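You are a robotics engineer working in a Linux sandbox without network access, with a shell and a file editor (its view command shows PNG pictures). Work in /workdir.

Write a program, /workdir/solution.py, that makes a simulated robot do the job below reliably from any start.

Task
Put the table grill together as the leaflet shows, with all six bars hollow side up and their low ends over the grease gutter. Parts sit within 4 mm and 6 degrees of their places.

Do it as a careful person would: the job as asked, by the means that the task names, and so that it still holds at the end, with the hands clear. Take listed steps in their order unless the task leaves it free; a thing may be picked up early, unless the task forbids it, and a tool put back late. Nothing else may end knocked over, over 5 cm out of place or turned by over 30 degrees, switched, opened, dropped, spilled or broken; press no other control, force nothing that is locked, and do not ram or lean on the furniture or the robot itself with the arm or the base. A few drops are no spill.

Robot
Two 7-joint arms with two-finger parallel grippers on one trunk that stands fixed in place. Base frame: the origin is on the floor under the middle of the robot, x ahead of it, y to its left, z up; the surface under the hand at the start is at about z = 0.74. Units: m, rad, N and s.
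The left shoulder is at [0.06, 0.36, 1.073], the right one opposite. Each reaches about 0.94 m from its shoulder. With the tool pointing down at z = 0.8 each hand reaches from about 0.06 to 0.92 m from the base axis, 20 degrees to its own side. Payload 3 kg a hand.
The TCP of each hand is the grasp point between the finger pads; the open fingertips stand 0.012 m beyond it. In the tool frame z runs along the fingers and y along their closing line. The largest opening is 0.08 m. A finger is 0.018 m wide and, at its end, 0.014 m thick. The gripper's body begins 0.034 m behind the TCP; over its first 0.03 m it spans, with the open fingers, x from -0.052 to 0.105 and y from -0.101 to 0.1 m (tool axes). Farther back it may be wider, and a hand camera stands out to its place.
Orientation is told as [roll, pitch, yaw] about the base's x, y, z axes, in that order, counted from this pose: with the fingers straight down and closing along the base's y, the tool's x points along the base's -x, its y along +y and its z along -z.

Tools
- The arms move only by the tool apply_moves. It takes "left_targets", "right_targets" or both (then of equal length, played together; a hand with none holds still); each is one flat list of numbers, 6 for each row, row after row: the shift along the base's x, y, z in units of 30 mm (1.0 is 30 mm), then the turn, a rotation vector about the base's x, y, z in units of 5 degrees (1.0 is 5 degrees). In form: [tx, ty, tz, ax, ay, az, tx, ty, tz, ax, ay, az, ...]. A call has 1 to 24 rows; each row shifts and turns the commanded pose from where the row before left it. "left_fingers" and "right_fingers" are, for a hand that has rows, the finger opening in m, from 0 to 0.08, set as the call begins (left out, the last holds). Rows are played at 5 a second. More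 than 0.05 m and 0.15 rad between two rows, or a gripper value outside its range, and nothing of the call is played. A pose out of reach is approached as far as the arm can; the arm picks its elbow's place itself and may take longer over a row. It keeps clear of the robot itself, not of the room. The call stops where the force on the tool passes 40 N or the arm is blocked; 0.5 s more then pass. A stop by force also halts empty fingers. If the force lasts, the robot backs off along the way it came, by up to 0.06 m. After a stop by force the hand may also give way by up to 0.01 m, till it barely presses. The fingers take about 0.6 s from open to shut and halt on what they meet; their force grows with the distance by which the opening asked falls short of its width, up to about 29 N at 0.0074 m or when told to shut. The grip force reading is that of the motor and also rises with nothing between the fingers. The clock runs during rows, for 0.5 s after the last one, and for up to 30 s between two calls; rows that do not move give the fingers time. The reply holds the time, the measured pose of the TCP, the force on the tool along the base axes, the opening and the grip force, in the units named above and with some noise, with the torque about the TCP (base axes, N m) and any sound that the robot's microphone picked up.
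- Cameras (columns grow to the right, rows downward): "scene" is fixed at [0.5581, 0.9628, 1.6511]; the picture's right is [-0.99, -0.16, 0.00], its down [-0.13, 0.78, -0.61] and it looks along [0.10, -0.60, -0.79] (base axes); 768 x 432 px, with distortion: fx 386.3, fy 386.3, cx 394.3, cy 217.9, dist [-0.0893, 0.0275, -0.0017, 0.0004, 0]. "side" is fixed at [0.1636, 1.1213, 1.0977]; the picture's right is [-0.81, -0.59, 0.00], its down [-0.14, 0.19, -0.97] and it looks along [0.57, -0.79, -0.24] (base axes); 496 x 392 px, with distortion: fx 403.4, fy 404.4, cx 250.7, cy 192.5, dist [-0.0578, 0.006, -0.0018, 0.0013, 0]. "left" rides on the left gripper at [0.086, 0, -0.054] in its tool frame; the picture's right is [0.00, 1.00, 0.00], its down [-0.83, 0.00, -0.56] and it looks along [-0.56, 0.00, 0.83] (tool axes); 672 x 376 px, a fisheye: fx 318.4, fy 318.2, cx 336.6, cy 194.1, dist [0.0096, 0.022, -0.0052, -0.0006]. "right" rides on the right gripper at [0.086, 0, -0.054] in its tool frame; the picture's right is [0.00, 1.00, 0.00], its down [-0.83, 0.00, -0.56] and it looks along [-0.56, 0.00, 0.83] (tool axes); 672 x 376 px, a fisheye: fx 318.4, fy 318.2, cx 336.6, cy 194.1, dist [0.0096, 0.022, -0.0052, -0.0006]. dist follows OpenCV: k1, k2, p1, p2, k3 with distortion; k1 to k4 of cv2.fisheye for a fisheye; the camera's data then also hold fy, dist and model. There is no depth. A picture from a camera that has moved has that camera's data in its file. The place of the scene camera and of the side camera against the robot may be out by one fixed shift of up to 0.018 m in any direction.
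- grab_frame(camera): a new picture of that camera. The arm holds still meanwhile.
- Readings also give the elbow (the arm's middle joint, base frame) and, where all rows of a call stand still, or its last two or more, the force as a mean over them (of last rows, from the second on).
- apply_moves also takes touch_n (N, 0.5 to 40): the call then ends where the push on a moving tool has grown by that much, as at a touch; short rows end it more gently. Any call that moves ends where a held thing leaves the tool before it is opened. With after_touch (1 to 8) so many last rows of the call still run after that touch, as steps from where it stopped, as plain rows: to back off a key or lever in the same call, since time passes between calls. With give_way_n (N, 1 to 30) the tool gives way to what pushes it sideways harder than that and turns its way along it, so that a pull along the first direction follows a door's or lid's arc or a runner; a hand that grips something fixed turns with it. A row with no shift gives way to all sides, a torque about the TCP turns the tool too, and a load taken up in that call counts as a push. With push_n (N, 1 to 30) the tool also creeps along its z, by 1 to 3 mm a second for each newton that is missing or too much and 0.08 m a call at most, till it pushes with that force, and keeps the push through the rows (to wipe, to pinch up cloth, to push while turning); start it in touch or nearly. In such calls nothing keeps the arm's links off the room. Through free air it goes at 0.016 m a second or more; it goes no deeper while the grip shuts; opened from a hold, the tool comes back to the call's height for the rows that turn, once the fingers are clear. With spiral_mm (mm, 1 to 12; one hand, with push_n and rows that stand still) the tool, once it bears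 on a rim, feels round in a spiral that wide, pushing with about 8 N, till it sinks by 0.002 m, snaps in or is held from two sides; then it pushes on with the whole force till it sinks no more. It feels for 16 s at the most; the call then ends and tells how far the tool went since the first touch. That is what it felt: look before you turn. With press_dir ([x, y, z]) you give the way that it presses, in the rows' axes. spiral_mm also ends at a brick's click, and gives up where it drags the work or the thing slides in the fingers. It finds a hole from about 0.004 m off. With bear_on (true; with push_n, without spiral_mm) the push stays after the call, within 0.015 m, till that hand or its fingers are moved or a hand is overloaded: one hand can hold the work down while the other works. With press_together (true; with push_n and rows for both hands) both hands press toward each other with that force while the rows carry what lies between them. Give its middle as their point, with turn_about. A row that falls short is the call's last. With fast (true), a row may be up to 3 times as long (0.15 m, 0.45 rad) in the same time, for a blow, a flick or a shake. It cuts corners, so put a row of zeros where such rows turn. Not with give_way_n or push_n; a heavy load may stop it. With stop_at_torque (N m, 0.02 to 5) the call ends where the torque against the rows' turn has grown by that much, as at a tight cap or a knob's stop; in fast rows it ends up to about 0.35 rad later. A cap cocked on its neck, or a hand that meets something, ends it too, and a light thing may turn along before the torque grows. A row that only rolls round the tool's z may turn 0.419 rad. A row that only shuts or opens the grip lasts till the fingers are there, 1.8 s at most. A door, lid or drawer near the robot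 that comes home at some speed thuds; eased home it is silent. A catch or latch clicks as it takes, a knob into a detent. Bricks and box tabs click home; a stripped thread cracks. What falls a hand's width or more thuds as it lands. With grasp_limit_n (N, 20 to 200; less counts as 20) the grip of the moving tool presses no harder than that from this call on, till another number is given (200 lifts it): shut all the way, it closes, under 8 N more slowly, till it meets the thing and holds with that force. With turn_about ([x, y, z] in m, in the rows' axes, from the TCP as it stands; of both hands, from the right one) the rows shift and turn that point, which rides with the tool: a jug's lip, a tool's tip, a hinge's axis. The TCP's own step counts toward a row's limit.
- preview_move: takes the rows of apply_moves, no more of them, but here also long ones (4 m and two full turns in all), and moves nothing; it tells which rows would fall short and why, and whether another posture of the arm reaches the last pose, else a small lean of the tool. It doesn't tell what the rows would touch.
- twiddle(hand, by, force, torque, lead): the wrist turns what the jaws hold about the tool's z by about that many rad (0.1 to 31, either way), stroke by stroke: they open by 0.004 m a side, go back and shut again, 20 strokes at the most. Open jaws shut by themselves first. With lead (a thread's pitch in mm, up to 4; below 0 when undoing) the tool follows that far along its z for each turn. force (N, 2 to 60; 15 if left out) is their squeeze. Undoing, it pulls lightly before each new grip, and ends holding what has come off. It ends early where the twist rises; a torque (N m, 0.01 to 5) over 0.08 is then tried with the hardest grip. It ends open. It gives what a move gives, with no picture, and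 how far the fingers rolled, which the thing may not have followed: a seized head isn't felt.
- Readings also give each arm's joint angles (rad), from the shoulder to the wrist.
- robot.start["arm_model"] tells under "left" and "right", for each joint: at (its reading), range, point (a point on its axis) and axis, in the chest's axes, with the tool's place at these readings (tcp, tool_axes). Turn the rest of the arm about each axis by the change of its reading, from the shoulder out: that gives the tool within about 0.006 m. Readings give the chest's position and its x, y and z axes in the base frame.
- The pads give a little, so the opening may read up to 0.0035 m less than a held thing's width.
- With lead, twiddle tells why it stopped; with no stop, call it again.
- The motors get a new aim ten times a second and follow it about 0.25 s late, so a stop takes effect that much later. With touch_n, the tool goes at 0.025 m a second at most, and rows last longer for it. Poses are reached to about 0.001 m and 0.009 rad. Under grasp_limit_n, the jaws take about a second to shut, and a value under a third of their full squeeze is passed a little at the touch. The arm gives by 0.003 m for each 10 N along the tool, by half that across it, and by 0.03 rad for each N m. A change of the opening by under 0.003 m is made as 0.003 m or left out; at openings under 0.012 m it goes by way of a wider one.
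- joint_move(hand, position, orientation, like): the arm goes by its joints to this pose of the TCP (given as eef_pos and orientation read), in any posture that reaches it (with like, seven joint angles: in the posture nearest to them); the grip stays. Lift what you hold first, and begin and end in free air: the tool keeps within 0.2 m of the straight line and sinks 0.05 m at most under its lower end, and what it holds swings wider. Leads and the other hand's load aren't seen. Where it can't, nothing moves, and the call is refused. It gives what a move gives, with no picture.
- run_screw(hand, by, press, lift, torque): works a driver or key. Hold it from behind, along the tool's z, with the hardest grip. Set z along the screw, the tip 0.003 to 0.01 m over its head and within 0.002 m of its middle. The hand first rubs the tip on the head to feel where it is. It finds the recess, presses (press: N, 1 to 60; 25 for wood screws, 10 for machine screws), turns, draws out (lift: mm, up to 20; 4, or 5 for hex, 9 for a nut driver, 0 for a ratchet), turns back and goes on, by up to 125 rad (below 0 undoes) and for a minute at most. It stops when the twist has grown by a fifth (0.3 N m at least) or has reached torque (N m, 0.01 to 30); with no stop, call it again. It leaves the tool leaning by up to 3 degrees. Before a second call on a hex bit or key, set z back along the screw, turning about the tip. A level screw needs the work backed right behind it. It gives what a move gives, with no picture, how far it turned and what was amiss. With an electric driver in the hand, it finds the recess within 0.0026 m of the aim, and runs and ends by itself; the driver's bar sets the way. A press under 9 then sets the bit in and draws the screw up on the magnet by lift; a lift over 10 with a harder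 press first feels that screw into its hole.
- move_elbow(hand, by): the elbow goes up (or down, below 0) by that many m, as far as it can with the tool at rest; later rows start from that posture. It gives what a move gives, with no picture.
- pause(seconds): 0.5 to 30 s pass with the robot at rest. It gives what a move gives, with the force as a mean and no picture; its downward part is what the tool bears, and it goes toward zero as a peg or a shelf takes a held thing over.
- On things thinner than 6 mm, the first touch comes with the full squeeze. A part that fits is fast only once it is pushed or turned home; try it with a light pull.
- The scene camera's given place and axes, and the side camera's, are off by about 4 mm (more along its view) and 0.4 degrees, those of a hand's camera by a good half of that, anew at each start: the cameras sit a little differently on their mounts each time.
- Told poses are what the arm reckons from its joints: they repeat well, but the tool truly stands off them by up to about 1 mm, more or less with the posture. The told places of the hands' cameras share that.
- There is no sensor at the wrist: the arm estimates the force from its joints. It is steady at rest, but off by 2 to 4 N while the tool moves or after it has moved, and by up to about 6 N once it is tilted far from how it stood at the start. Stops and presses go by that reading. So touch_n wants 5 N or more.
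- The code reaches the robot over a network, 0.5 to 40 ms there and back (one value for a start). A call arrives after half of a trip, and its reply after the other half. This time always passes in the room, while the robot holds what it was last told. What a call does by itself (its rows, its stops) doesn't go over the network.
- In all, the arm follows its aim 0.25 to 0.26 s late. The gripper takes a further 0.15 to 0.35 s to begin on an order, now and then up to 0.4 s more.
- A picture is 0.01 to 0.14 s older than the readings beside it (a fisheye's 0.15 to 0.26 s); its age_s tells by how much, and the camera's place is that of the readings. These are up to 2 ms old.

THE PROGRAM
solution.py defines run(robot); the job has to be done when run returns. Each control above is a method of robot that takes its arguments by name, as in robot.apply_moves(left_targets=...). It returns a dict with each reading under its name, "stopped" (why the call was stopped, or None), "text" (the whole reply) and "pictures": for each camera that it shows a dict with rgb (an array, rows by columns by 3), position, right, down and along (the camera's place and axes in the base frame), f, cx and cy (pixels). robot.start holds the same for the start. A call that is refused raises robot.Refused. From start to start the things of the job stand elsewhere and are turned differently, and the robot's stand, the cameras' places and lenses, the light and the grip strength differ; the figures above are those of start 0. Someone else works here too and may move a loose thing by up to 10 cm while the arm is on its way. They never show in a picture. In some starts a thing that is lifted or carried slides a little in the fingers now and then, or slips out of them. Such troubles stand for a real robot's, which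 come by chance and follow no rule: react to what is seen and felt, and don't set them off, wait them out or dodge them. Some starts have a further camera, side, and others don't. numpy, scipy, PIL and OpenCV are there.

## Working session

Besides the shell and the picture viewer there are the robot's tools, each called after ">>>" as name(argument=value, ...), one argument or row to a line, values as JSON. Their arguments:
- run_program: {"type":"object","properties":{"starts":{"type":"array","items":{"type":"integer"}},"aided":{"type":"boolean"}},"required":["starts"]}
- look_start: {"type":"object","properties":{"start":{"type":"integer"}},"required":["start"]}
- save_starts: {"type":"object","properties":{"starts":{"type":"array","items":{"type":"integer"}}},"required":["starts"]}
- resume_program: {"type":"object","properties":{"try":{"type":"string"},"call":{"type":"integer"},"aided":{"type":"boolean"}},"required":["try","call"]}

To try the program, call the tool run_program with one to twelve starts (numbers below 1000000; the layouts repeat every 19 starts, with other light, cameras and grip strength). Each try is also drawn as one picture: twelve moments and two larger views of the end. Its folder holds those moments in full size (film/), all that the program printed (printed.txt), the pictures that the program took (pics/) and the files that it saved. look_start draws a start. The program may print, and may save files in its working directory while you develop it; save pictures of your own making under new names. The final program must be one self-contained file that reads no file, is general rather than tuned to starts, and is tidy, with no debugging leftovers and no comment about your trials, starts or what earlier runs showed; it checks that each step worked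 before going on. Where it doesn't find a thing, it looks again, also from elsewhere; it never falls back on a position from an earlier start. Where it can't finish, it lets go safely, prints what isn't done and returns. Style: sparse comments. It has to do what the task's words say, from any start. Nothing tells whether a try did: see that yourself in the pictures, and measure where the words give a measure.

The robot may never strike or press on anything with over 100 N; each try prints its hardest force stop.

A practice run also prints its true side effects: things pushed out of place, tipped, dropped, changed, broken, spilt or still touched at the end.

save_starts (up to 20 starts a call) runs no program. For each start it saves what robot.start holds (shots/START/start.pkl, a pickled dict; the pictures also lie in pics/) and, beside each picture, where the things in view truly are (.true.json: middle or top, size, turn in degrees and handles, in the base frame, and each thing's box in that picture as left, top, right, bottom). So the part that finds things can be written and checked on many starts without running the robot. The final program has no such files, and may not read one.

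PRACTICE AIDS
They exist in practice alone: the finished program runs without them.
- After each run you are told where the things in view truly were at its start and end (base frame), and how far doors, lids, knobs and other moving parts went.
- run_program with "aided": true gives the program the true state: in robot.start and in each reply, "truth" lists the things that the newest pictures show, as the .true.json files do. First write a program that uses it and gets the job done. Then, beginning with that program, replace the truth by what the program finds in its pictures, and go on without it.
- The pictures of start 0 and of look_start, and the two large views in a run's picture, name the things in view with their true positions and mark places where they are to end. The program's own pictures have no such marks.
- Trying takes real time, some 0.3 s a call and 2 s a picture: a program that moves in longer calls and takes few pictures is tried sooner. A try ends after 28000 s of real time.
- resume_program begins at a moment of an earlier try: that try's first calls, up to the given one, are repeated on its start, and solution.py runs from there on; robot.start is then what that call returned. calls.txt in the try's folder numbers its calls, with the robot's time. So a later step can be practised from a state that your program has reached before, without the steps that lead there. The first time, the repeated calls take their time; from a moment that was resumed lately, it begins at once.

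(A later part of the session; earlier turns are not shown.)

View /workdir/runs/095_start435/film.png

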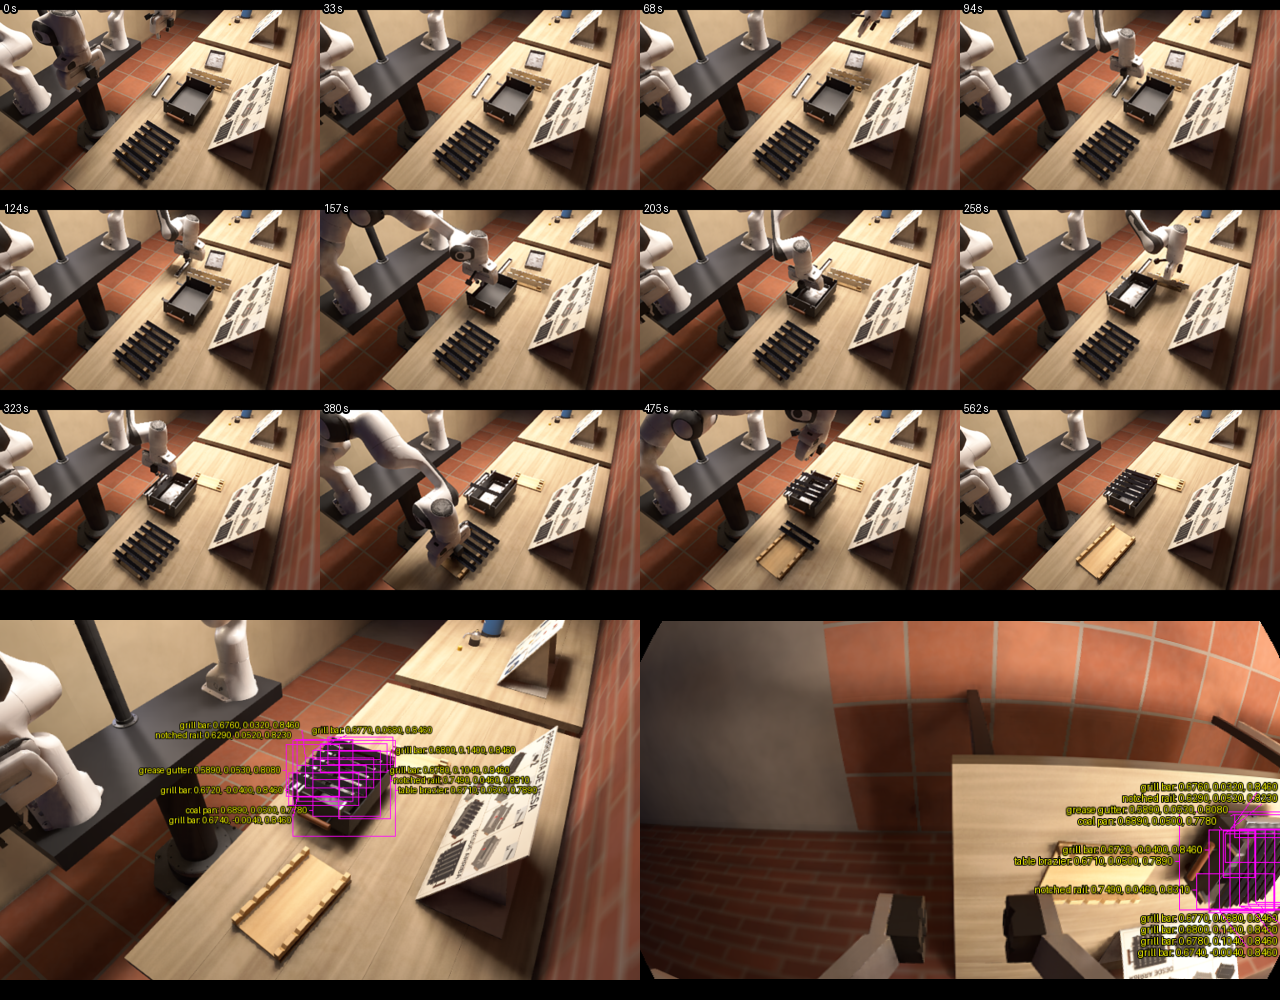

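```bash
cd /workdir && sed -n 1200,1778p solution.py | cut -c1-125 | head -c 29500
```

```text
        return costs.min() < np.inf and (self.rail_arm(), rail, HALF_TURNS[half] @ FLAT_KIND.grips[grip], None)

    def rail_grip(self, arm):
        """The grip with which an arm best sets a rail in the brazier, and the berth for it."""
        brazier, places = self.scene.brazier, self.scene.free_places(RAIL_KIND)
        costs = np.array([self.place_costs(RAIL_KIND, place, brazier.pose)[self.arms.index(arm)] for place in places])
        i, half, grip = np.unravel_index(costs.argmin(), costs.shape)
        return RAIL_KIND.grips[grip], Berth(RAIL_PLACES[places[i]] @ HALF_TURNS[half], brazier, places[i])

    def destination(self, arm, part, goal):
        """The goal for a held part if the arm reaches it, else another free place, if there is one."""
        scene, kind = self.scene, part.kind
        others = [Berth(kind.places[place] @ half, scene.brazier, place)
                  for place in scene.free_places(kind) for half in HALF_TURNS if kind is scene.next_kind()]
        around = scene.relief([thing for thing in scene.things if thing is not part])
        for berth in [] if part.askew else [goal] + others:
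            tool = berth.pose @ inv(part.seat)
            if arm.reaches(tool, 5 * MM) and around.overlap(tool, kind.slim_hand) < kind.drop + 3 * MM:
                return berth
        return None

    def touch(self, bar):
        """An arm, and a tool pose in the bar's frame with the fingertips on its edges."""
        options = []
        for x, tilt, half in itertools.product(np.linspace(-0.04, 0.04, 5), range(-30, 31, 10), HALF_TURNS):
            touch = half @ shift(x, 0, BAR_KIND.top) @ turn(y=tilt * DEG) @ TIPS @ shift(np.sign(tilt) * 0.009)
            awkward = (x / 0.04) ** 2 + (tilt / 15) ** 2
            options += [(strain(arm, bar.pose @ touch) + awkward, arm, touch) for arm in self.arms]
        return min(options, key=lambda option: option[0])[1:]

    def regrip(self, tray, goal):
        """An arm, a shallow grip on a tray that is near its goal, and the tool's pose to come down at."""
        scene, kind = self.scene, tray.kind
        grips = shift(z=kind.top - 0.008 - carry(kind.grips, np.array([[0, 0, 0.012]]))[..., 2].min()) @ kind.grips
        both = HALF_TURNS[:, None] @ grips
        starts, ends = tray.pose @ both, goal @ both
        aside = ((ends - starts)[..., :3, 3] * starts[..., :3, 1]).sum(-1, keepdims=True)
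        starts[..., :3, 3] += np.clip(aside, -3 * MM, 3 * MM) * starts[..., :3, 1]
        around = scene.relief([thing for thing in scene.things if thing is not tray])
        overlap = np.maximum(around.overlap(starts, kind.hand), around.overlap(ends, kind.hand))
        costs = np.array([strain(arm, starts) for arm in self.arms]) + self.shunned(tray, grips)
        costs += kind.costs + 500 * np.clip(overlap + 4 * MM, 0, None)
        arm, half, grip = np.unravel_index(costs.argmin(), costs.shape)
        return self.arms[arm], both[half, grip], starts[half, grip]

    def stranded(self, goal):
        """The loose parts that cannot be taken from where they lie, with the brazier at the goal."""
        parts = [pan for cost, pan, _ in self.pairing(PAN_KIND, goal) if cost >= self.BLOCKED and not pan.carrier]
        if self.scene.next_kind() is FLAT_KIND:
            parts += [rail for rail in self.scene.todo(FLAT_KIND) if not self.lift_flat(rail)]
        return parts + [self.gutter] if self.gutter and self.clearing == np.inf else parts

    def draw_out(self, tray):
        """An arm, a leaning pose with its fingertips in the tray, and the shift that brings it within reach."""
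        scene, kind = self.scene, tray.kind
        around, hand = scene.relief([thing for thing in scene.things if thing is not tray]), hand_cloud(DIP_OPENING)
        options = [(np.inf, None)]
        for half, spot, far in itertools.product(HALF_TURNS, DIPS[kind], (0.03, 0.045, 0.06, 0.075, 0.1)):
            way, dip = shift(*-far * (tray.pose @ half @ spot)[:3, 1]), half @ spot @ DIP
            track = np.linspace(tray.pose, way @ tray.pose, 4)
            end, tools = track[-1], track @ dip
            if (scene.inside_edge(carry(end, kind.rim)) < 0.017 or around.overlap(end, kind.room) > 0
                    or around.overlap(tools, hand).max() > -2 * MM):
                continue
            after = self.pick_costs(tray, end, self.around(tray), scene.brazier.pose) + kind.costs
            cost = after.min() + 6 * np.isinf(after).mean() + 30 * abs(inv(spot)[0, 3]) + 10 * far
            options += [(cost + strain(arm, tools).max(), (arm, dip, way)) for arm in self.arms]
        return min(options, key=lambda option: option[0])[1]

    def slide_out(self, rail):
        """An arm, a pose with its fingertips on a fallen rail, and the shift to where the rail can be lifted.
        The rail passes under the brazier, and may graze what lies beside it."""
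        scene, start, arm = self.scene, rail.pose, self.rail_arm()
        others = [(thing.shape, thing.pose) for thing in scene.loose() if thing is not rail]
        low = Relief(others + [(LEGS, scene.brazier.pose)], TABLE_Z)
        around = scene.relief([thing for thing in scene.things if thing is not rail])
        presses = PRESSES[pressing(arm, start @ PRESSES, around) < np.inf]
        options = [(np.inf, None)]
        for along, across in itertools.product(np.arange(-0.24, 0.25, 0.02), np.arange(-0.075, 0.08, 0.015)):
            far, way = np.hypot(along, across), shift(*on_table(start)[:2, :2] @ (along, across))
            track = np.linspace(start, way @ start, int(far / 0.025) + 2)
            contact = (low.depths(track, FLAT_KIND.rim) > 0).sum(1)
            grazing = (contact.max() - contact[0]) / 8
            if not len(presses) or scene.inside_edge(track[-1, None, :3, 3]) < 0.045 or grazing > 6:
                continue
            short = shift(*way[:2, 3] * (1 - 0.01 / max(far, 0.01)))
            after, if_short = (self.lift_costs(rail, move @ resting(start)).min() for move in (way, short))
            if after < np.inf:
                costs = pressing(arm, track[:, None] @ presses, around).max(0)
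                costs += 5 * (1 + presses[:, 2, 2]) + 20 * np.abs(presses[:, 0, 3])
                cost = np.clip(if_short, after, after + 8) + grazing + 20 * far + costs.min()
                options.append((cost, (arm, presses[costs.argmin()], way)))
        return min(options, key=lambda option: option[0])[1]

    def set_aside(self, goal):
        """Arm, grip and a free spot for the gutter, from which it can be hung once the brazier is at the goal."""
        scene, gutter, here = self.scene, self.gutter, self.scene.brazier.pose
        others = [(thing.shape, thing.pose) for thing in scene.loose() if thing is not gutter]
        around = Relief(others, TABLE_Z)
        taken = Relief(others + [(BRAZIER, pose) for pose in (here, (here + goal) / 2, goal)], TABLE_Z)
        picks = self.pick_costs(gutter, gutter.pose, around, here)
        hangs = self.place_costs(GUTTER_KIND, 0, goal)
        span = [thing.pose[1, 3] for thing in scene.things]
        options = [(np.inf, None)]
        for x, y, yaw in itertools.product(np.arange(0.036, 0.26, 0.02), np.arange(min(span), max(span), 0.03),
                                           (0, 45, 90, 135)):
            spot = shift(x + scene.front[0] + scene.front[1] * y, y, TABLE_Z) @ turn(z=yaw * DEG)
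            margin = scene.inside_edge(carry(spot, GUTTER.points))
            if margin < 0.02 or taken.overlap(spot, GUTTER_KIND.room) > 0:
                continue
            puts = self.pick_costs(gutter, spot, around, here) + GUTTER_KIND.costs
            cost, arm, grip, half = self.transfer(gutter, picks, puts)
            overshot = shift(*0.02 * unit((spot - goal)[:2, 3])) @ goal
            cost += self.transfer(gutter, self.pick_costs(gutter, spot, around, overshot), hangs)[0]
            cost += 2 * np.linalg.norm((spot - gutter.pose)[:2, 3]) + 0.02 / margin
            options.append((cost, (arm, grip, spot @ half)))
        return min(options, key=lambda option: option[0])[1]


SEEN = 0.65


class Lookout:
    """Keeps the scene in step with what the hands' cameras show."""

    def __init__(self, robot):
        self.arms = [Arm(robot, "left"), Arm(robot, "right")]
        self.scene, self.overview = Scene(), None

    def use(self, arm):
        for other in self.arms:
            if other is not arm and np.linalg.norm((other.pose - other.home)[:3, 3]) > 0.03:
                other.travel(other.home)
        if arm:
            arm.unwind()

    def peer(self, x, ys, distance, arm=None):
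        """Pictures of points on the table from above, by default with the arm that is handiest."""
        riders, middle = self.scene.riders, np.array([x, np.mean(ys), TABLE_Z])
        arm = arm or min(self.arms, key=lambda arm: np.linalg.norm(arm.shoulder - middle) - 0.2 * len(riders(arm)))
        self.use(arm)
        views = []
        for y in ys:
            views.append(arm.overlook(np.array([x, y, TABLE_Z]), DOWNWARD, None if riders(arm) else 0.08, distance))
            views[-1].load = [(part.shape, part.pose) for part in riders(arm)]
        return views

    def scan(self, x, arm):
        return self.peer(x, (0.56, 0.27) if arm.side > 0 else (-0.26, 0.02), 0.38, arm)

    def survey(self):
        first, views = [arm.look() for arm in self.arms], []
        for arm, start in zip(self.arms, first):
            own = self.scan(0.72, arm)
            views += own
            for opening in (0.03, 0.05, 0.015):
                arm.fingers(opening)
                own.append(arm.look())
                if calibrate([start] + own):
                    break
        self.scene.front, self.overview = table_front(first + views), Plan(views)

    def plans(self, thing):
        """Ever more pictures to search for a thing in, beginning where it was last seen."""
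        if thing.seat is None:
            yield self.overview
        else:
            last = thing.pose[:2, 3]
            yield Plan(self.peer(last[0], last[1] + np.array([-0.06, 0.06]), 0.36), last - 0.18, last + 0.18)
        for x in (0.76, 0.66, 0.82):
            self.overview = Plan([view for arm in self.arms for view in self.scan(x, arm)])
            yield self.overview

    def spot(self, thing, search, berth, aside):
        """Takes a closer look at where a lost thing seems to be. Tells whether it is there."""
        thing.become(search.kind)
        fit = search.fit(berth, self.peer(berth.pose[0, 3], [berth.pose[1, 3] + aside], 0.3))
        if not fit or fit.support < SEEN or thing.kind in RAIL_KINDS and fit.merit < 1.5:
            return False
        roll = np.arcsin(fit.pose[2, 1])
        if abs(roll) > (33 if thing.flat else 57) * DEG:
            return False
        slant = 0 if abs(roll) < 7 * DEG or berth.carrier else 1 if thing.flat else 0.4
        thing.put(fit.pose @ turn(x=(slant - 1) * roll), berth.carrier)
        thing.become(thing.kind, (1 - slant) * roll if slant else 0)
        thing.place, thing.lost = berth.place, False
        return True

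    def find(self, thing):
        kinds = RAIL_KINDS if thing.kind in RAIL_KINDS else [thing.kind]
        searches = [Search(self.scene, thing, kind) for kind in kinds]
        for plan, aside in zip(self.plans(thing), (0, 0.07, -0.07, 0)):
            guesses = ranked(guess for search in searches for guess in search.guesses(plan))
            if any(self.spot(thing, search, berth, aside) for _, search, berth in guesses[:3 + len(kinds)]):
                return
        if thing.seat is None or thing not in self.scene.stands or self.scene.riders(thing):
            raise Stuck(f"the {thing.name} could not be found")
        thing.lost = False

    def locate(self, thing, views, doubted=()):
        """Updates the pose of something that stands on the table from the last view, and lines up the others.
        The doubted parts on it have no say. Less is asked where it was missed before and then found again."""
        scene, before = self.scene, thing.pose
        doubt = spread(3, 3, 0.7, 0, 0, 1) if len(views) == 1 else spread(2, 2, 0.7, 0, 0, 0.5)
        blockers = scene.blockers(thing) + [(part.shape, part.pose) for part in doubted]
        shape, misses = scene.whole(thing, doubted), sum(close(before, pose, 4, 2) for pose in thing.missed_at[-2:])
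        fit = Fit(shape, thing.settled, views[-1:], doubt, blockers)
        seen, may_have_slid = fit.support > SEEN - 0.1 * misses, thing is not scene.brazier and not misses
        hidden = fit.count < 20 or misses == 2 and not seen
        if hidden:
            return
        if not seen or may_have_slid and outdone(fit, shape, views[-1:], doubt, blockers):
            thing.lost = True
            thing.missed_at.append(before)
            raise Trouble(f"the {thing.name} is no longer where it was")
        thing.put(fit.pose)
        for view in views[:-1]:
            view.tool = fit.pose @ inv(before) @ view.tool

    def watch(self, view):
        """Makes sure that the things which a picture shows well have not been moved."""
        scene = self.scene
        for thing in scene.things:
            if thing.carrier is None and thing.shape.edges.size + len(scene.riders(thing)):
                shape = scene.whole(thing)
                if view.sees(carry(thing.pose, shape.points)).mean() > 0.6:
                    self.locate(thing, [view])

    def measure(self, part, views, doubt):
        """Updates the seat of a part on its carrier. Tells whether it was seen there."""
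        fit = Fit(part.shape, part.pose, views, doubt, self.scene.blockers(part))
        if fit.support > SEEN:
            part.put(fit.pose, part.carrier)
        return fit.support > SEEN

    def check_hold(self, arm, part):
        if arm.opening < 1.2 * MM:
            part.put(part.pose)
            part.lost = True
            raise Trouble(f"the {part.name} has left the fingers")

    def look_holding(self, arm, part):
        """Takes a picture, and updates how the part lies in the fingers. It may have slid along or down."""
        self.check_hold(arm, part)
        view, blockers, pivot = arm.look(), self.scene.blockers(), inv(part.seat)
        steady = Fit(part.shape, part.pose, [view], spread(1.5, 0.3, 0.7, 1, 0.7, 0.3), blockers, 8, pivot)
        slid = Fit(part.shape, part.pose, [view], spread(6, 0.4, 4, 3, 6, 0.3), blockers, 32, pivot)
        along, _, up = (inv(steady.pose) @ slid.pose)[:3, 3] / MM
        fit = slid if up < 1 and slid.merit > steady.merit + 0.1 + 0.04 * abs(along) else steady
        if steady.count > 15:
            if fit.support < 0.5:
                part.askew = True
                raise Trouble(f"the {part.name} lies askew in the fingers")
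            part.put(fit.pose, arm)
        view.load = [(part.shape, part.pose)]
        return view

    def inspect(self, arm, parts):
        """Measures how parts sit, the most doubtful one being first; from two sides where one seems to be off."""
        views, centre = [], np.mean([part.pose[:3, 3] for part in parts], axis=0)
        for yaw in (0, -40 * DEG * np.sign(wrap(arm.heading(arm.pose)[0] + arm.side))):
            views.append(arm.overlook(centre, turn(z=yaw) @ arm.pose))
            self.locate(self.scene.brazier, views, parts[:1])
            unseen = [part for part in parts if not self.measure(part, views, part.kind.play)]
            parts = [part for part in parts if part in unseen or not part.sits(1.5, 2)]
            if not parts:
                return
        for part in unseen:
            part.place, part.lost = None, True


class Job(Lookout):
    PATIENCE = 15
    DRAGS = 7
    MEETING = shift(0.68, 0, TABLE_Z + 0.26)

    def __init__(self, robot):
        super().__init__(robot)
        self.robot = robot
        self.arranged, self.drags, self.done = False, 0, False
        self.origin = self.goal = self.grip = None

    def grasp(self, arm, part, grip, tool, width):
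        if arm.feel_to(tool):
            opening = arm.opening
            arm.fingers(0.0)
            if abs(arm.opening - width) < 1.5 * MM:
                return
            arm.fingers(opening)
        part.failed_grips.append((arm, grip))
        raise Trouble(f"the fingers did not get hold of the {part.name}")

    def pick(self, arm, part, grip, goal):
        kind, base = part.kind, part.carrier or part
        self.use(arm)
        hover = shift(z=kind.top - carry(grip, [0, 0, 0.012])[2] + 0.014)
        views = [arm.overlook(part.pose[:3, 3], part.pose @ grip, part.gap)]
        self.locate(base, views)
        arm.travel(part.pose @ hover @ grip)
        views.append(arm.look())
        self.locate(base, views)
        if base is not part and not self.measure(part, views, spread(2, 0.7, 1, 1, 0.3, 0.3)):
            part.lost = True
            raise Trouble(f"the {part.name} is no longer where it was")
        arm.slide(part.pose @ shift(z=-5 * MM) @ hover @ grip)
        if part.leans and arm.feel_to(part.pose @ grip):
            arm.fingers(0.0)
            arm.fingers(0.012)
        self.grasp(arm, part, grip, part.pose @ grip, kind.width)
        out = Planner(self.scene, self.arms).way_out(part) @ arm.aim
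        self.origin, self.goal, self.grip = Berth(part.seat, part.carrier), goal, grip
        part.become(kind)
        part.carrier, part.seat = arm, inv(grip)
        if not arm.follow([shift(z=3 * MM) @ arm.aim, shift(z=3 * MM) @ out, shift(z=0.04) @ out], 0.005):
            arm.fingers(0.0)

    def clearance(self, part, pose):
        """How far over a pose the held part must be let go, for the hand to stay off the other things."""
        around = self.scene.relief([thing for thing in self.scene.things if thing is not part])
        overlap = around.overlap(pose @ inv(part.seat), part.kind.hand)
        return np.clip(overlap + 2 * MM, 0.3 * MM, part.kind.drop + 2 * MM)

    def place(self, arm, part, berth):
        def tool(height):
            return shift(z=height) @ berth.pose @ inv(part.seat)

        def look():
            views.append(self.look_holding(arm, part))
            if berth.carrier:
                self.locate(berth.carrier, views)
            elif len(views) == 1:
                self.watch(views[0])

        views, hover = [], part.kind.hover
        high = max(arm.CLEAR_Z + 0.02 - tool(0)[2, 3], hover + 0.02)
        arm.travel(tool(high))
        look()
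        arm.slide(tool(high - 0.01))
        for offset in (0, 0, 1, -1, 0):
            if not arm.feel_to(tool(hover)):
                raise Trouble(f"the {part.name} met something")
            look()
            aside = shift(y=offset * MM)
            height = self.clearance(part, berth.pose)
            arm.slide(tool(hover - 5 * MM) @ aside)
            arm.feel_to(tool(height) @ aside)
            look()
            if close(shift(z=-height) @ part.pose, berth.pose, 3, 3):
                self.let_go(arm, part, berth)
                return
            arm.slide(shift(z=hover - height) @ arm.aim, step=0.005)
        part.askew = True
        raise Trouble(f"the {part.name} did not go home")

    def let_go(self, arm, part, berth):
        arm.fingers(part.kind.gap)
        part.seat, part.carrier, part.place = berth.seat, berth.carrier, berth.place
        arm.slide(shift(z=0.03) @ arm.aim, step=0.005)

    def put_back(self, part):
        """Lowers a part to where it came from, which also levels it in the fingers."""
        arm, tool = part.carrier, self.origin.pose @ self.grip
        arm.travel(shift(z=0.02) @ arm.aim)
        arm.travel(shift(z=0.16) @ tool)
        arm.feel_to(tool)
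        self.let_go(arm, part, self.origin)
        part.lost, part.askew = True, False

    def hand_over(self, rail, taker, grip, pose):
        """Holds a fallen rail at a pose in the air, where the other hand takes it by its faces."""
        giver, leaver = rail.carrier, taker
        giver.travel(pose @ inv(rail.seat))
        taker.travel(rail.pose @ grip @ shift(z=-0.08), 0.026)
        self.check_hold(giver, rail)
        try:
            self.grasp(taker, rail, grip, rail.pose @ grip, RAIL_KIND.width)
            giver.fingers(giver.opening + 0.02)
            rail.carrier, rail.seat, leaver = taker, inv(grip), giver
        finally:
            leaver.slide(leaver.aim @ shift(z=-0.08))

    def turn_up(self, rail):
        """Gets a fallen rail upright: the other hand takes it by its foot, then gives it back by its notched edge."""
        giver, scene = rail.carrier, self.scene
        taker, = (arm for arm in self.arms if arm is not giver)
        free_end = -np.sign(inv(rail.seat)[0, 3])
        if giver.opening > FLAT_KIND.width / 2:
            pose = self.MEETING @ HALF_TURNS[int(giver.side < 0)] @ turn(x=-45 * DEG)
            grips = LYING @ shift(0.036 * free_end, 0, 0.01) @ HALF_TURNS
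            self.hand_over(rail, taker, min(grips, key=lambda grip: taker.heading(pose @ grip)[1]), pose)
        else:
            grip, goal = Planner(scene, self.arms).rail_grip(taker)
            half = HALF_TURNS[int(grip[0, 3] * free_end < 0)]
            self.hand_over(rail, taker, LYING @ half @ grip, self.MEETING @ HALF_TURNS[int(taker.side < 0)])
            rail.become(RAIL_KIND)
            rail.seat, self.grip, self.goal = inv(grip), grip, goal
            self.origin = Berth(facing(scene.stands[1].pose @ RAIL_SEATS[0], rail.pose))

    def deliver(self, part):
        arm, scene = part.carrier, self.scene
        self.check_hold(arm, part)
        self.use(arm)
        if part.flat:
            return self.turn_up(part)
        berth = Planner(scene, self.arms).destination(arm, part, self.goal)
        if berth is None:
            part.failed_grips.append((arm, self.grip))
            return self.put_back(part)
        self.place(arm, part, berth)
        if part.place is not None:
            self.inspect(arm, [part] + [other for other in scene.riders(scene.brazier)
                                        if other is not part and other.kind is part.kind and other.place is not None])

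    def adjust(self, tray):
        """Takes a placed tray by its rim again and shifts it by what it is off."""
        brazier, kind = self.scene.brazier, tray.kind
        seat = facing(kind.places[tray.place], tray.seat)
        arm, grip, start = Planner(self.scene, self.arms).regrip(tray, brazier.pose @ seat)
        start = inv(brazier.pose) @ start
        self.use(arm)
        views = [arm.overlook(brazier.pose[:3, 3] + 0.06 * UP, brazier.pose @ start, kind.gap)]
        self.locate(brazier, views)
        arm.travel(shift(z=0.03) @ brazier.pose @ start)
        self.locate(brazier, views + [arm.look()])
        arm.slide(shift(z=0.02) @ brazier.pose @ start)
        self.grasp(arm, tray, grip, brazier.pose @ start, kind.width)
        goal = brazier.pose @ seat @ grip
        arm.follow([shift(z=2 * MM) @ arm.aim, shift(z=2 * MM) @ goal, goal], 0.002)
        self.let_go(arm, tray, Berth(seat, brazier, tray.place))
        self.inspect(arm, [tray])

    def nudge(self, part):
        """Slides a bar along its notches by the friction of the fingertips on its edges."""
        brazier = self.scene.brazier
        arm, touch = Planner(self.scene, self.arms).touch(part)
        self.use(arm)
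        arm.travel(shift(z=0.02) @ part.pose @ touch, 0.012)
        self.locate(brazier, [arm.look()])
        arm.slide(shift(z=0.008) @ part.pose @ touch)
        arm.slide(shift(z=TABLE_Z - brazier.pose[2, 3] - 3 * MM) @ part.pose @ touch, step=0.002)
        way = (inv(part.seat) @ part.kind.places[part.place])[0, 3]
        arm.slide(shift(*part.pose[:3, 0] * (way + np.sign(way) * 1.5 * MM)) @ arm.aim, step=0.002)
        arm.slide(shift(z=0.02) @ arm.aim, step=0.005)
        part.seat = part.seat @ shift(way)
        self.inspect(arm, [part])

    def drag(self, arm, grip, hooks, goal):
        """Slides the brazier by fingers hooked behind its wall, or by a pinch that takes some weight off its feet.
        With parts in it, it has to go slowly, or it shakes them out of place."""
        brazier, load = self.scene.brazier, self.scene.uppermost()
        opening = DIP_OPENING if hooks else PINCH_OPENING
        self.use(arm)
        views = [arm.overlook(carry(brazier.pose, [0, 0, 0.06]), brazier.pose @ grip, opening, 0.3)]
        self.watch(views[0])
        arm.travel(shift(z=0.035) @ brazier.pose @ grip)
        self.locate(brazier, views + [arm.look()])
        if not arm.feel_to(brazier.pose @ grip):
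            raise Trouble("the fingers did not get round the brazier's wall")
        arm.fingers(opening if hooks else 0.0)
        if hooks or 2 * MM < arm.opening < 8 * MM:
            self.drags += 1
            end, eased = shift(*(goal - brazier.pose)[:2, 3]) @ arm.aim, shift(z=0 if hooks else 4 * MM)
            arm.follow([eased @ arm.aim, eased @ end, end], 0.001 if load else 0.008)
            brazier.put(shift(*(arm.pose - brazier.pose @ grip)[:2, 3]) @ brazier.pose)
        arm.fingers(opening)
        arm.slide(shift(z=0.03) @ arm.aim, step=0.005)
        self.locate(brazier, [arm.overlook(carry(brazier.pose, [0, 0, 0.06]), arm.pose)])
        if load:
            self.inspect(arm, load)

    def draw_out(self, part, arm, dip, way):
        """Pulls a part within reach with the fingertips, which press on a fallen rail or dip into a tray.
        In the gutter they bear on both rims, which keeps it from tipping."""
        self.use(arm)
        views = [arm.overlook(part.pose[:3, 3], part.pose @ dip, PRESS_OPENING if part.flat else DIP_OPENING)]
        self.watch(views[0])
        arm.travel(shift(z=0.028) @ part.settled @ dip)
        self.locate(part, views + [arm.look()])
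        self.drags += 1
        part.lost = True
        if part.flat:
            arm.feel_to(shift(z=-6 * MM) @ part.settled @ dip)
            arm.slide(shift(z=-4 * MM) @ arm.aim)
        if part.flat or arm.feel_to(part.settled @ dip, 4 * MM):
            arm.slide(way @ arm.aim, step=0.004)
            part.put(way @ part.pose)
        arm.slide(shift(z=0.03) @ arm.aim, step=0.005)

    def arrange(self):
        """Takes one step towards a layout in which the arms reach every part and place. Tells whether there was one."""
        planner = Planner(self.scene, self.arms)
        stations = planner.stations()
        for part in planner.stranded(stations[0][1]):
            pull = self.drags < self.DRAGS and (planner.slide_out if part.flat else planner.draw_out)(part)
            if pull:
                self.draw_out(part, *pull)
                return True
        for _, goal, clear in stations:
            aside = clear and planner.set_aside(goal)
            if aside:
                arm, grip, spot = aside
                self.pick(arm, planner.gutter, grip, Berth(spot))
                return True
            if not clear and goal is self.scene.brazier.pose:
                break
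            if not clear and self.drags < self.DRAGS:
                self.drag(*planner.drag(goal)[1:], goal)
                return True
        return False

    def advance(self):
        move = self.arranged and Planner(self.scene, self.arms).next_step()
        if move:
            self.pick(*move)
        elif self.arrange():
            self.arranged = False
        elif self.arranged:
            raise Stuck(f"no arm can take a {self.scene.next_kind().name} to its place")
        else:
            self.arranged = True

    def step(self):
        scene = self.scene
        lost = [thing for thing in scene.things if thing.lost]
        held, astray = scene.held(), scene.astray()
        if self.overview is None:
            self.survey()
        elif lost:
            self.arranged = False
            self.find(lost[0])
        elif held:
            self.deliver(held[0])
        elif astray:
            astray[0].corrections += 1
            (self.nudge if astray[0].kind is BAR_KIND else self.adjust)(astray[0])
        elif not scene.todo():
            arm = min(self.arms, key=lambda arm: np.linalg.norm((arm.pose - scene.brazier.pose)[:3, 3]))
            self.use(arm)
            self.inspect(arm, [part for part in scene.parts if part.kind in (GUTTER_KIND, BAR_KIND)])
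            self.done = not scene.todo() and not scene.astray()
        else:
            self.advance()

    def work(self):
        troubles = 0
        for _ in range(120):
            try:
                self.step()
            except Trouble as trouble:
                print(f"Trying again: {trouble}.")
                troubles += 1
            if self.done:
                return
            if troubles > self.PATIENCE:
                break
        raise Stuck("too many steps went wrong")

    def finish(self):
        """Sets down what is still held and takes the hands away."""
        for _ in range(3):
            with contextlib.suppress(Trouble, self.robot.Refused):
                for part in self.scene.held():
                    self.check_hold(part.carrier, part)
                    self.put_back(part)
                return self.use(None)


def run(robot):
    job = Job(robot)
    try:
        job.work()
    except (Stuck, robot.Refused) as reason:
        print(f"Stopping: {reason}.")
    job.finish()
    left = [part.name for part in job.scene.parts if not part.sits(4, 6)]
    if left:
        print("Not in place:", ", ".join(f"{left.count(name)} x {name}" for name in dict.fromk
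```

```bash
cd /workdir && cat dev/build.sh; cat dev/exp/trace.py exp/trace.py 2>/dev/null; echo ----; cat dev/exp/common.py exp/common.py 2>/dev/null | head -60; echo ----; sed -n 40,150p runs/095_start435/calls.txt | awk '{printf "%s:%s:%s  ", $1,$2,substr($4,1,1)} END{print ""}'; sed -n 915,975p solution.py
```

```text
#!/bin/bash
# usage: build.sh [extra files...]
cd /workdir
python3 - "$@" <<'P'
import sys,glob
parts=[open(f).read().strip('\n') for f in sorted(glob.glob('/workdir/src/[a-z]_*.py'))+sys.argv[1:]]
open('/workdir/solution.py','w').write('\n\n\n'.join(parts)+'\n')
P
python3 -m py_compile solution.py; rm -rf __pycache__; wc -l solution.py
import time,traceback
T0=time.time()
_Fit=Fit.__init__
NAMES={id(BRAZIER):'brazier',id(PAN):'pan',id(GUTTER):'gutter',id(RAIL):'rail',id(FLAT_RAIL):'flat',id(BAR):'bar',id(BAR_SET):'barset',id(RAIL_SET):'railset'}
OUT=open('trace.txt','w')
JOB=[]
NCALL=[0]
def say(*a): print(*a,file=OUT,flush=True)
_whole=Scene.whole
def whole(self,thing,*a):
    s=_whole(self,thing,*a);s.label=NAMES.get(id(thing.shape),thing.name)+'+';return s
Scene.whole=whole
def finit(self,shape,guess,views,doubt,*a,**k):
    _Fit(self,shape,guess,views,doubt,*a,**k)
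    name=getattr(shape,'label',None) or NAMES.get(id(shape),'set')
    say('     fit',name,'v',[getattr(v,'n',-1) for v in views],'d',fmt(inv(guess)@self.pose),'sup %.2f n %d'%(self.support,self.count),'m %.2f'%self.merit)
    FITS.append(dict(shape=name.rstrip('+'),views=[getattr(v,'n',-1) for v in views],pose=self.pose.tolist(),support=float(self.support)));json.dump(FITS,open('fits.json','w'))
FITS=[]
Fit.__init__=finit
_look2=Arm.look
def look2(self):
    v=_look2(self);v.n=len(LOG)-1
    if TRUTH:
        LOG[-1]['truth']=[[t['name'],t['centre'],t['yaw'],t.get('tilt'),t.get('foot_top_z')] for t in TRUTH[0]]
        for p in (JOB[0].scene.riders(self) if JOB and JOB[0].scene else []):
            c=[t for t in TRUTH[0] if p.name.split()[-1] in t['name']]
            mid=carry(p.pose,[0,0,p.kind.top/2])
            if c: t=min(c,key=lambda t:np.linalg.norm(t['centre']-mid));c=np.array(t['centre']);say('   truth held',v.n,p.name,(carry(inv(self.pose),c)/MM).round(1),'off',(((c-mid)@p.pose[:3,:3])/MM).round(1),'tilt',t['tilt'],'h',round((t['foot_top_z'][1]-t['foot_top_z'][0])/MM))
    return v
TRUTH=[]
Arm.look=look2
_play=Arm.play
def play(self,poses,opening=None,touch=None):
    ok=_play(self,poses,opening,touch)
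    e=inv(poses[-1])@self.pose
    if not ok or opening is not None or touch or np.linalg.norm(e[:3,3])>0.0015: say('       play',NCALL[0],self.name,'ok' if ok else 'STOP',touch,'miss',fmt(e),'F',FORCE.get(self.name),'w %.1f'%(self.opening/MM))
    return ok
Arm.play=play
def show(x):
    if isinstance(x,Berth): return 'berth(%s %s %s)'%(x.carrier and x.carrier.name,x.place,fmt(x.seat))
    if isinstance(x,list): return str([show(y) for y in x])
    return x.name if hasattr(x,'name') else fmt(x) if isinstance(x,np.ndarray) and x.shape==(4,4) else str(x)[:30]
def snapshot():
    j=JOB[0]
    if j.scene.front is None: return
    S=j.scene;idx={id(t):i for i,t in enumerate(S.things)};idx.update({id(a):a.name for a in j.arms})
    SNAPS.append(dict(v=1,call=NCALL[0],view=len(LOG),front=list(S.front),mounts=[a.mount.tolist() for a in j.arms],things=[dict(seat=None if t.seat is None else t.seat.tolist(),carrier=idx.get(id(t.carrier)),place=t.place,lost=bool(t.lost),flat=t.flat) for t in S.things]))
    for k in ('goal','origin'):
        b=getattr(j,k,None);SNAPS[-1][k]=b and [b.seat.tolist(),idx.get(id(b.carrier)),b.place and int(b.place)]
    r=j.arms[0].robot.start;SNAPS[-1]['extra']=json.loads(json.dumps({k:r[k] for k in ('arm_model','chest position')},default=lambda a:a.tolist()))
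    json.dump(SNAPS,open('snaps.json','w'))
SNAPS=[];Q={};FORCE={}
def traced(name):
    f=getattr(Job,name)
    def g(self,*a,**k):
        if not JOB: JOB.append(self)
        say(name,' '.join(show(x) for x in a),'call %d t %.0f cpu %.0f'%(NCALL[0],time.time()-T0,time.process_time()),'q',*[np.round(q,1) for q in Q.values()]);snapshot()
        try: return f(self,*a,**k)
        except (Trouble,Stuck) as e:
            if not hasattr(e,'said'): e.said=1;say('!!',type(e).__name__,e)
            raise
        finally:
            if name=='inspect':
                for p in a[1]:
                    if p.place is not None: say('  => error',p.name,p.place,fmt(min((inv(p.kind.places[p.place])@p.seat@h for h in HALF_TURNS),key=lambda T:-T[0,0])))
    setattr(Job,name,g)
for n in ('survey','find','pick','place','let_go','inspect','drag','arrange','finish','nudge','adjust','draw_out','put_back','hand_over'):
    if hasattr(Job,n): traced(n)
class Spy:
    def __init__(s,r): s.r=r;s.start=r.start;s.Refused=r.Refused
    def __getattr__(s,n):
        f=getattr(s.r,n)
        def g(**k):
            NCALL[0]+=1;r=f(**k)
            if 'truth' in r and n=='grab_frame': TRUTH[:]=[r['truth']]
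            Q.update({a:r[a+'_joint angles'] for a in ('left','right') if a+'_joint angles' in r})
            FORCE.update({a:np.array(r[a+'_contact_force']) for a in ('left','right') if a+'_contact_force' in r})
            if r.get('stopped'): say('       stopped',NCALL[0],str(r['stopped'])[:200])
            for l in r.get('text','').split('\n'):
                if any(w in l.lower() for w in ('sound','thud','click','hear','short')): say('       text',NCALL[0],l[:200])
            return r
        return g
_run=run
def run(robot):
    try: _run(Spy(robot))
    except Exception: say(traceback.format_exc());print(traceback.format_exc()[-300:])
    print('real %.0f cpu %.0f'%(time.time()-T0,time.process_time()))
----
np.set_printoptions(suppress=True,precision=1,linewidth=200)
RAIL_SET = joined([(RAIL_STAND, np.eye(4))] + [(RAIL, seat) for seat in RAIL_SEATS])
BAR_SET = joined([(BAR_STAND, np.eye(4))] + [(BAR, seat) for seat in BAR_SEATS])
def yaw_of(T): return np.arctan2(T[1, 0], T[0, 0])
def tpose(c,yaw,z=0.74): return shift(c[0],c[1],z)@turn(z=yaw*DEG)
def things(robot,cams=('scene',)):
    T=[]
    for c in cams: T+=robot.grab_frame(camera=c).get('truth',[])
    return T
def truelayout(T0):
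    T=[]
    for t in T0:
        if not any(o['name']==t['name'] and o['centre']==t['centre'] for o in T): T.append(t)
    g=lambda n:[t for t in T if t['name']==n];L={}
    t=g('table brazier')[0];L['brazier']=tpose(t['centre'],t['yaw'])@shift(y=0.018)
    t=g('coal pan')[0];L['pan']=tpose(t['centre'],t['yaw'])
    t=g('grease gutter')[0];L['gutter']=tpose(t['centre'],t['yaw'])
    r=g('notched rail');L['rails']=tpose(np.mean([t['centre'] for t in r],0),r[0]['yaw'])
    r=g('grill bar');L['bars']=tpose(np.mean([t['centre'] for t in r],0),r[0]['yaw']+90)
    return L
def fmt(T):
    v=to_vector(T);return '%s %s'%((v[:3]/MM).round(1),(v[3:]/DEG).round(1))
def grip(x,y,z,tilt): return shift(x*MM,y*MM,z*MM)@turn(y=tilt*DEG)@DOWNWARD
import json,pickle
LOG=[]
_look=Arm.look
def look(self):
    v=_look(self);LOG.append(dict(arm=self.name,tool=self.pose.tolist(),opening=self.opening,mount=self.mount.tolist()));json.dump(LOG,open('log.json','w'));return v
Arm.look=look
----
40:105.9:g  41:110.2:a  42:117.0:a  43:117.0:g  44:118.2:a  45:119.8:a  46:119.8:g  47:121.7:a  48:124.0:a  49:132.8:a  50:138.2:a  51:138.2:g  52:140.4:a  53:144.8:a  54:144.9:g  55:147.3:a  56:148.8:a  57:152.7:a  58:154.9:a  59:157.2:a  60:159.8:a  61:159.9:g  62:167.6:a  63:171.2:a  64:171.2:g  65:172.8:a  66:178.9:a  67:178.9:g  68:180.1:a  69:181.9:a  70:183.7:a  71:186.6:a  72:191.2:a  73:191.2:g  74:192.6:a  75:197.1:a  76:197.2:g  77:198.4:a  78:201.0:a  79:201.1:g  80:202.9:a  81:205.3:a  82:207.6:a  83:207.7:g  84:212.2:a  85:212.3:g  86:213.8:a  87:218.8:a  88:218.8:g  89:220.2:a  90:222.4:a  91:224.2:a  92:227.1:a  93:231.9:a  94:231.9:g  95:233.3:a  96:236.5:a  97:236.5:g  98:237.9:a  99:240.3:a  100:240.3:g  101:242.2:a  102:244.5:a  103:246.7:a  104:246.7:g  105:250.9:a  106:250.9:g  107:252.6:a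  108:257.6:a  109:257.6:g  110:259.0:a  111:261.2:a  112:262.8:a  113:265.7:a  114:270.5:a  115:270.5:g  116:271.9:a  117:274.7:a  118:274.8:g  119:276.2:a  120:278.6:a  121:278.7:g  122:280.6:a  123:282.9:a  124:285.0:a  125:285.1:g  126:288.6:a  127:288.7:g  128:290.5:a  129:296.9:a  130:296.9:g  131:298.5:a  132:300.3:a  133:302.1:a  134:305.0:a  135:308.9:a  136:309.0:g  137:310.6:a  138:315.1:a  139:315.1:g  140:316.6:a  141:318.3:a  142:318.4:g  143:320.3:a  144:322.6:a  145:325.0:a  146:325.0:g  147:329.3:a  148:332.6:a  149:332.7:g  150:334.6:a  

    def loose(self):
        """The things that stay behind when the brazier is moved."""
        return self.stands + [part for part in self.parts if part.carrier in [None] + self.stands]

    def relief(self, things):
        return Relief([(thing.shape, thing.pose) for thing in things], TABLE_Z)

    def inside_edge(self, points):
        return (points[..., 0] - self.front[0] - self.front[1] * points[..., 1]).min(-1)


class Search:
    """Guesses where a lost thing is, taking it to be of a given kind."""

    def __init__(self, scene, thing, kind):
        thing.become(kind)
        self.scene, self.kind, self.doubt = scene, kind, thing.doubt
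        self.shape, self.others = scene.whole(thing), scene.blockers(thing)
        self.taken = self.others and Relief(self.others, TABLE_Z)

    def buried(self, pose, points):
        """The share of the points that would be in or under other things."""
        return np.mean(self.taken.depths(pose, points) > 0.006) if self.others else 0.0

    def free(self, pose):
        inside = self.scene.inside_edge(carry(pose, self.shape.points)[:, None])
        return -0.12 < inside.min() and inside.max() < 0.52 and self.buried(pose, self.shape.points) <= 0.15

    def fit(self, berth, views):
        """The best fit from a guess, or None if that is where something else stands."""
        fit = either_way(self.shape, berth.pose, views, self.doubt(berth), self.others)
        return fit if berth.carrier or self.buried(fit.pose, self.shape.cloud) < 0.4 else None

    def rate(self, berths, views):
        found = []
        for berth in berths:
            points = carry(berth.pose, self.shape.points[::5])
            shown = {view: view.sees(points, self.others).mean() for view in views}
            view = max(shown, key=lambda view: shown[view] - np.linalg.norm(view.eye - berth.pose[:3, 3]))
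            enough = shown[view] > max(0.3, 0 if berth.carrier else 0.7 * view.sees(points).mean())
            if fit := enough and self.fit(berth, [view]):
                found.append((fit.merit, self, berth if berth.carrier else Berth(fit.pose)))
        return found

    def guesses(self, plan):
        """A list of (merit, this search, berth). A rail's notches fit nearly as well a step further on."""
        found = self.rate([Berth(pose @ lean) for height, leans in LIES.get(self.kind, [(0, LEVEL)])
                           for pose in plan.candidates(self.shape, shift(z=TABLE_Z + height), 10, self.free)
                           for lean in leans], plan.views)
        if self.kind in RAIL_KINDS:
            found += self.rate([Berth(berth.pose @ shift(0.036 * notches))
                                for _, _, berth in ranked(found)[:3] for notches in (-2, -1, 1, 2)], plan.views)
        empty = [berth for berth in self.scene.berths.get(self.kind, []) if not any(
            shape is self.kind.shape and close(pose, berth.pose, 15, 180) for shape, pose in self.others)]
        return found + self.rate(empty, plan.views)


def ranked(guesses):
    """The likely guesses, the best first and each once. A seat comes before the same pose off it."""
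    kept = []
```

```bash
cd /workdir && dev/build.sh && cmp solution.py dev/final_v9.py && echo "src matches final" && dev/build.sh exp/common.py exp/trace.py && sed -n 895,915p dev/final_v9.py
```

```text
1778 solution.py
src matches final
1898 solution.py
                if part.corrections < 5 and not part.sits(2.0 + 0.4 * part.corrections, 3)]

    def free_places(self, kind):
        return sorted(set(range(len(kind.places))) - {part.place for part in self.parts if part.kind is kind})

    def riders(self, carrier):
        return [part for part in self.parts if part.carrier is carrier and not part.lost]

    def whole(self, thing, without=()):
        """The shape of a thing with what it carries."""
        riders = [(part.shape, part.seat) for part in self.riders(thing) if part not in without]
        return joined([(thing.shape, np.eye(4))] + riders)

    def blockers(self, *seen):
        """Shapes and poses of what is known to stand round the things that are looked at."""
        return [(thing.shape, thing.pose) for thing in self.things if not thing.held
                and not any(other and (other.lost or other in seen) for other in (thing, thing.carrier))]

    def neighbours(self, part):
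        return sum(np.linalg.norm((other.pose - part.pose)[:3, 3]) < 0.045 for other in self.parts) - 1
```

>>> run_program(
  starts=[435,424],
  aided=true,
)

```text
start 435: the program ran to its end; ended at 564 s after 280 calls; force stops 0; side effects: none; picture: runs/096_start435/film.png
truly, at the start (base frame, m): table brazier middle [0.769, 0.052, 0.789], turned -92.0 degrees; coal pan middle [0.765, 0.523, 0.754], turned 100.0 degrees; grease gutter middle [0.581, 0.12, 0.75], turned 95.0 degrees; notched rail middle [0.803, 0.313, 0.771], turned 3.0 degrees; notched rail middle [0.805, 0.263, 0.771], turned 3.0 degrees; grill bar middle [0.758, -0.184, 0.769], turned -98.0 degrees; grill bar middle [0.753, -0.224, 0.769], turned -98.0 degrees; grill bar middle [0.747, -0.263, 0.769], turned -98.0 degrees; grill bar middle [0.742, -0.303, 0.769], turned -98.0 degrees; grill bar middle [0.737, -0.343, 0.769], turned -98.0 degrees; grill bar middle [0.731, -0.382, 0.769], turned -98.0 degrees; notched block middle [0.745, -0.283, 0.754], turned -98.0 degrees; slotted block middle [0.804, 0.288, 0.752], turned -87.0 degrees
truly, at the end (base frame, m): table brazier middle [0.672, 0.05, 0.789], turned -93.0 degrees; coal pan middle [0.689, 0.049, 0.778], turned 88.0 degrees; grease gutter middle [0.59, 0.053, 0.808], turned 87.0 degrees; notched rail middle [0.63, 0.052, 0.823], turned -93.0 degrees; notched rail middle [0.749, 0.047, 0.831], turned -93.0 degrees; grill bar middle [0.679, 0.104, 0.846], turned 88.0 degrees; grill bar middle [0.68, 0.14, 0.846], turned -92.0 degrees; grill bar middle [0.678, 0.068, 0.846], turned -92.0 degrees; grill bar middle [0.676, 0.032, 0.846], turned -92.0 degrees; grill bar middle [0.674, -0.004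, 0.846], turned -92.0 degrees; grill bar middle [0.673, -0.04, 0.846], turned -92.0 degrees
The grill is put together.
real 561 cpu 56

start 424: the program ran to its end; ended at 534 s after 275 calls; force stops 0; side effects: none; picture: runs/096_start424/film.png
truly, at the start (base frame, m): table brazier middle [0.789, 0.171, 0.789], turned -89.0 degrees; coal pan middle [0.681, 0.626, 0.754], turned -92.0 degrees; grease gutter middle [0.622, 0.167, 0.75], turned -78.0 degrees; notched rail middle [0.708, 0.441, 0.771], turned 5.0 degrees; notched rail middle [0.712, 0.391, 0.771], turned 5.0 degrees; grill bar middle [0.665, -0.055, 0.769], turned -78.0 degrees; grill bar middle [0.673, -0.095, 0.769], turned -78.0 degrees; grill bar middle [0.682, -0.134, 0.769], turned -78.0 degrees; grill bar middle [0.69, -0.173, 0.769], turned -78.0 degrees; grill bar middle [0.698, -0.212, 0.769], turned -78.0 degrees; grill bar middle [0.707, -0.251, 0.769], turned -78.0 degrees; slotted block middle [0.71, 0.416, 0.752], turned -85.0 degrees; notched block middle [0.686, -0.153, 0.754], turned -78.0 degrees
truly, at the end (base frame, m): table brazier middle [0.732, 0.153, 0.789], turned -89.0 degrees; coal pan middle [0.749, 0.153, 0.778], turned -88.0 degrees; grease gutter middle [0.65, 0.15, 0.808], turned -89.0 degrees; notched rail middle [0.81, 0.155, 0.831], turned -89.0 degrees; notched rail middle [0.689, 0.152, 0.823], turned -89.0 degrees; grill bar middle [0.734, 0.243, 0.846], turned -89.0 degrees; grill bar middle [0.735, 0.207, 0.846], turned -89.0 degrees; grill bar middle [0.736, 0.171, 0.846], turned -89.0 degrees; grill bar middle [0.738, 0.063, 0.846], turned -89.0 degrees; grill bar middle [0.737, 0.135, 0.846], turned -89.0 degrees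; grill bar middle [0.738, 0.099, 0.846], turned -89.0 degrees
The grill is put together.
real 526 cpu 49
```

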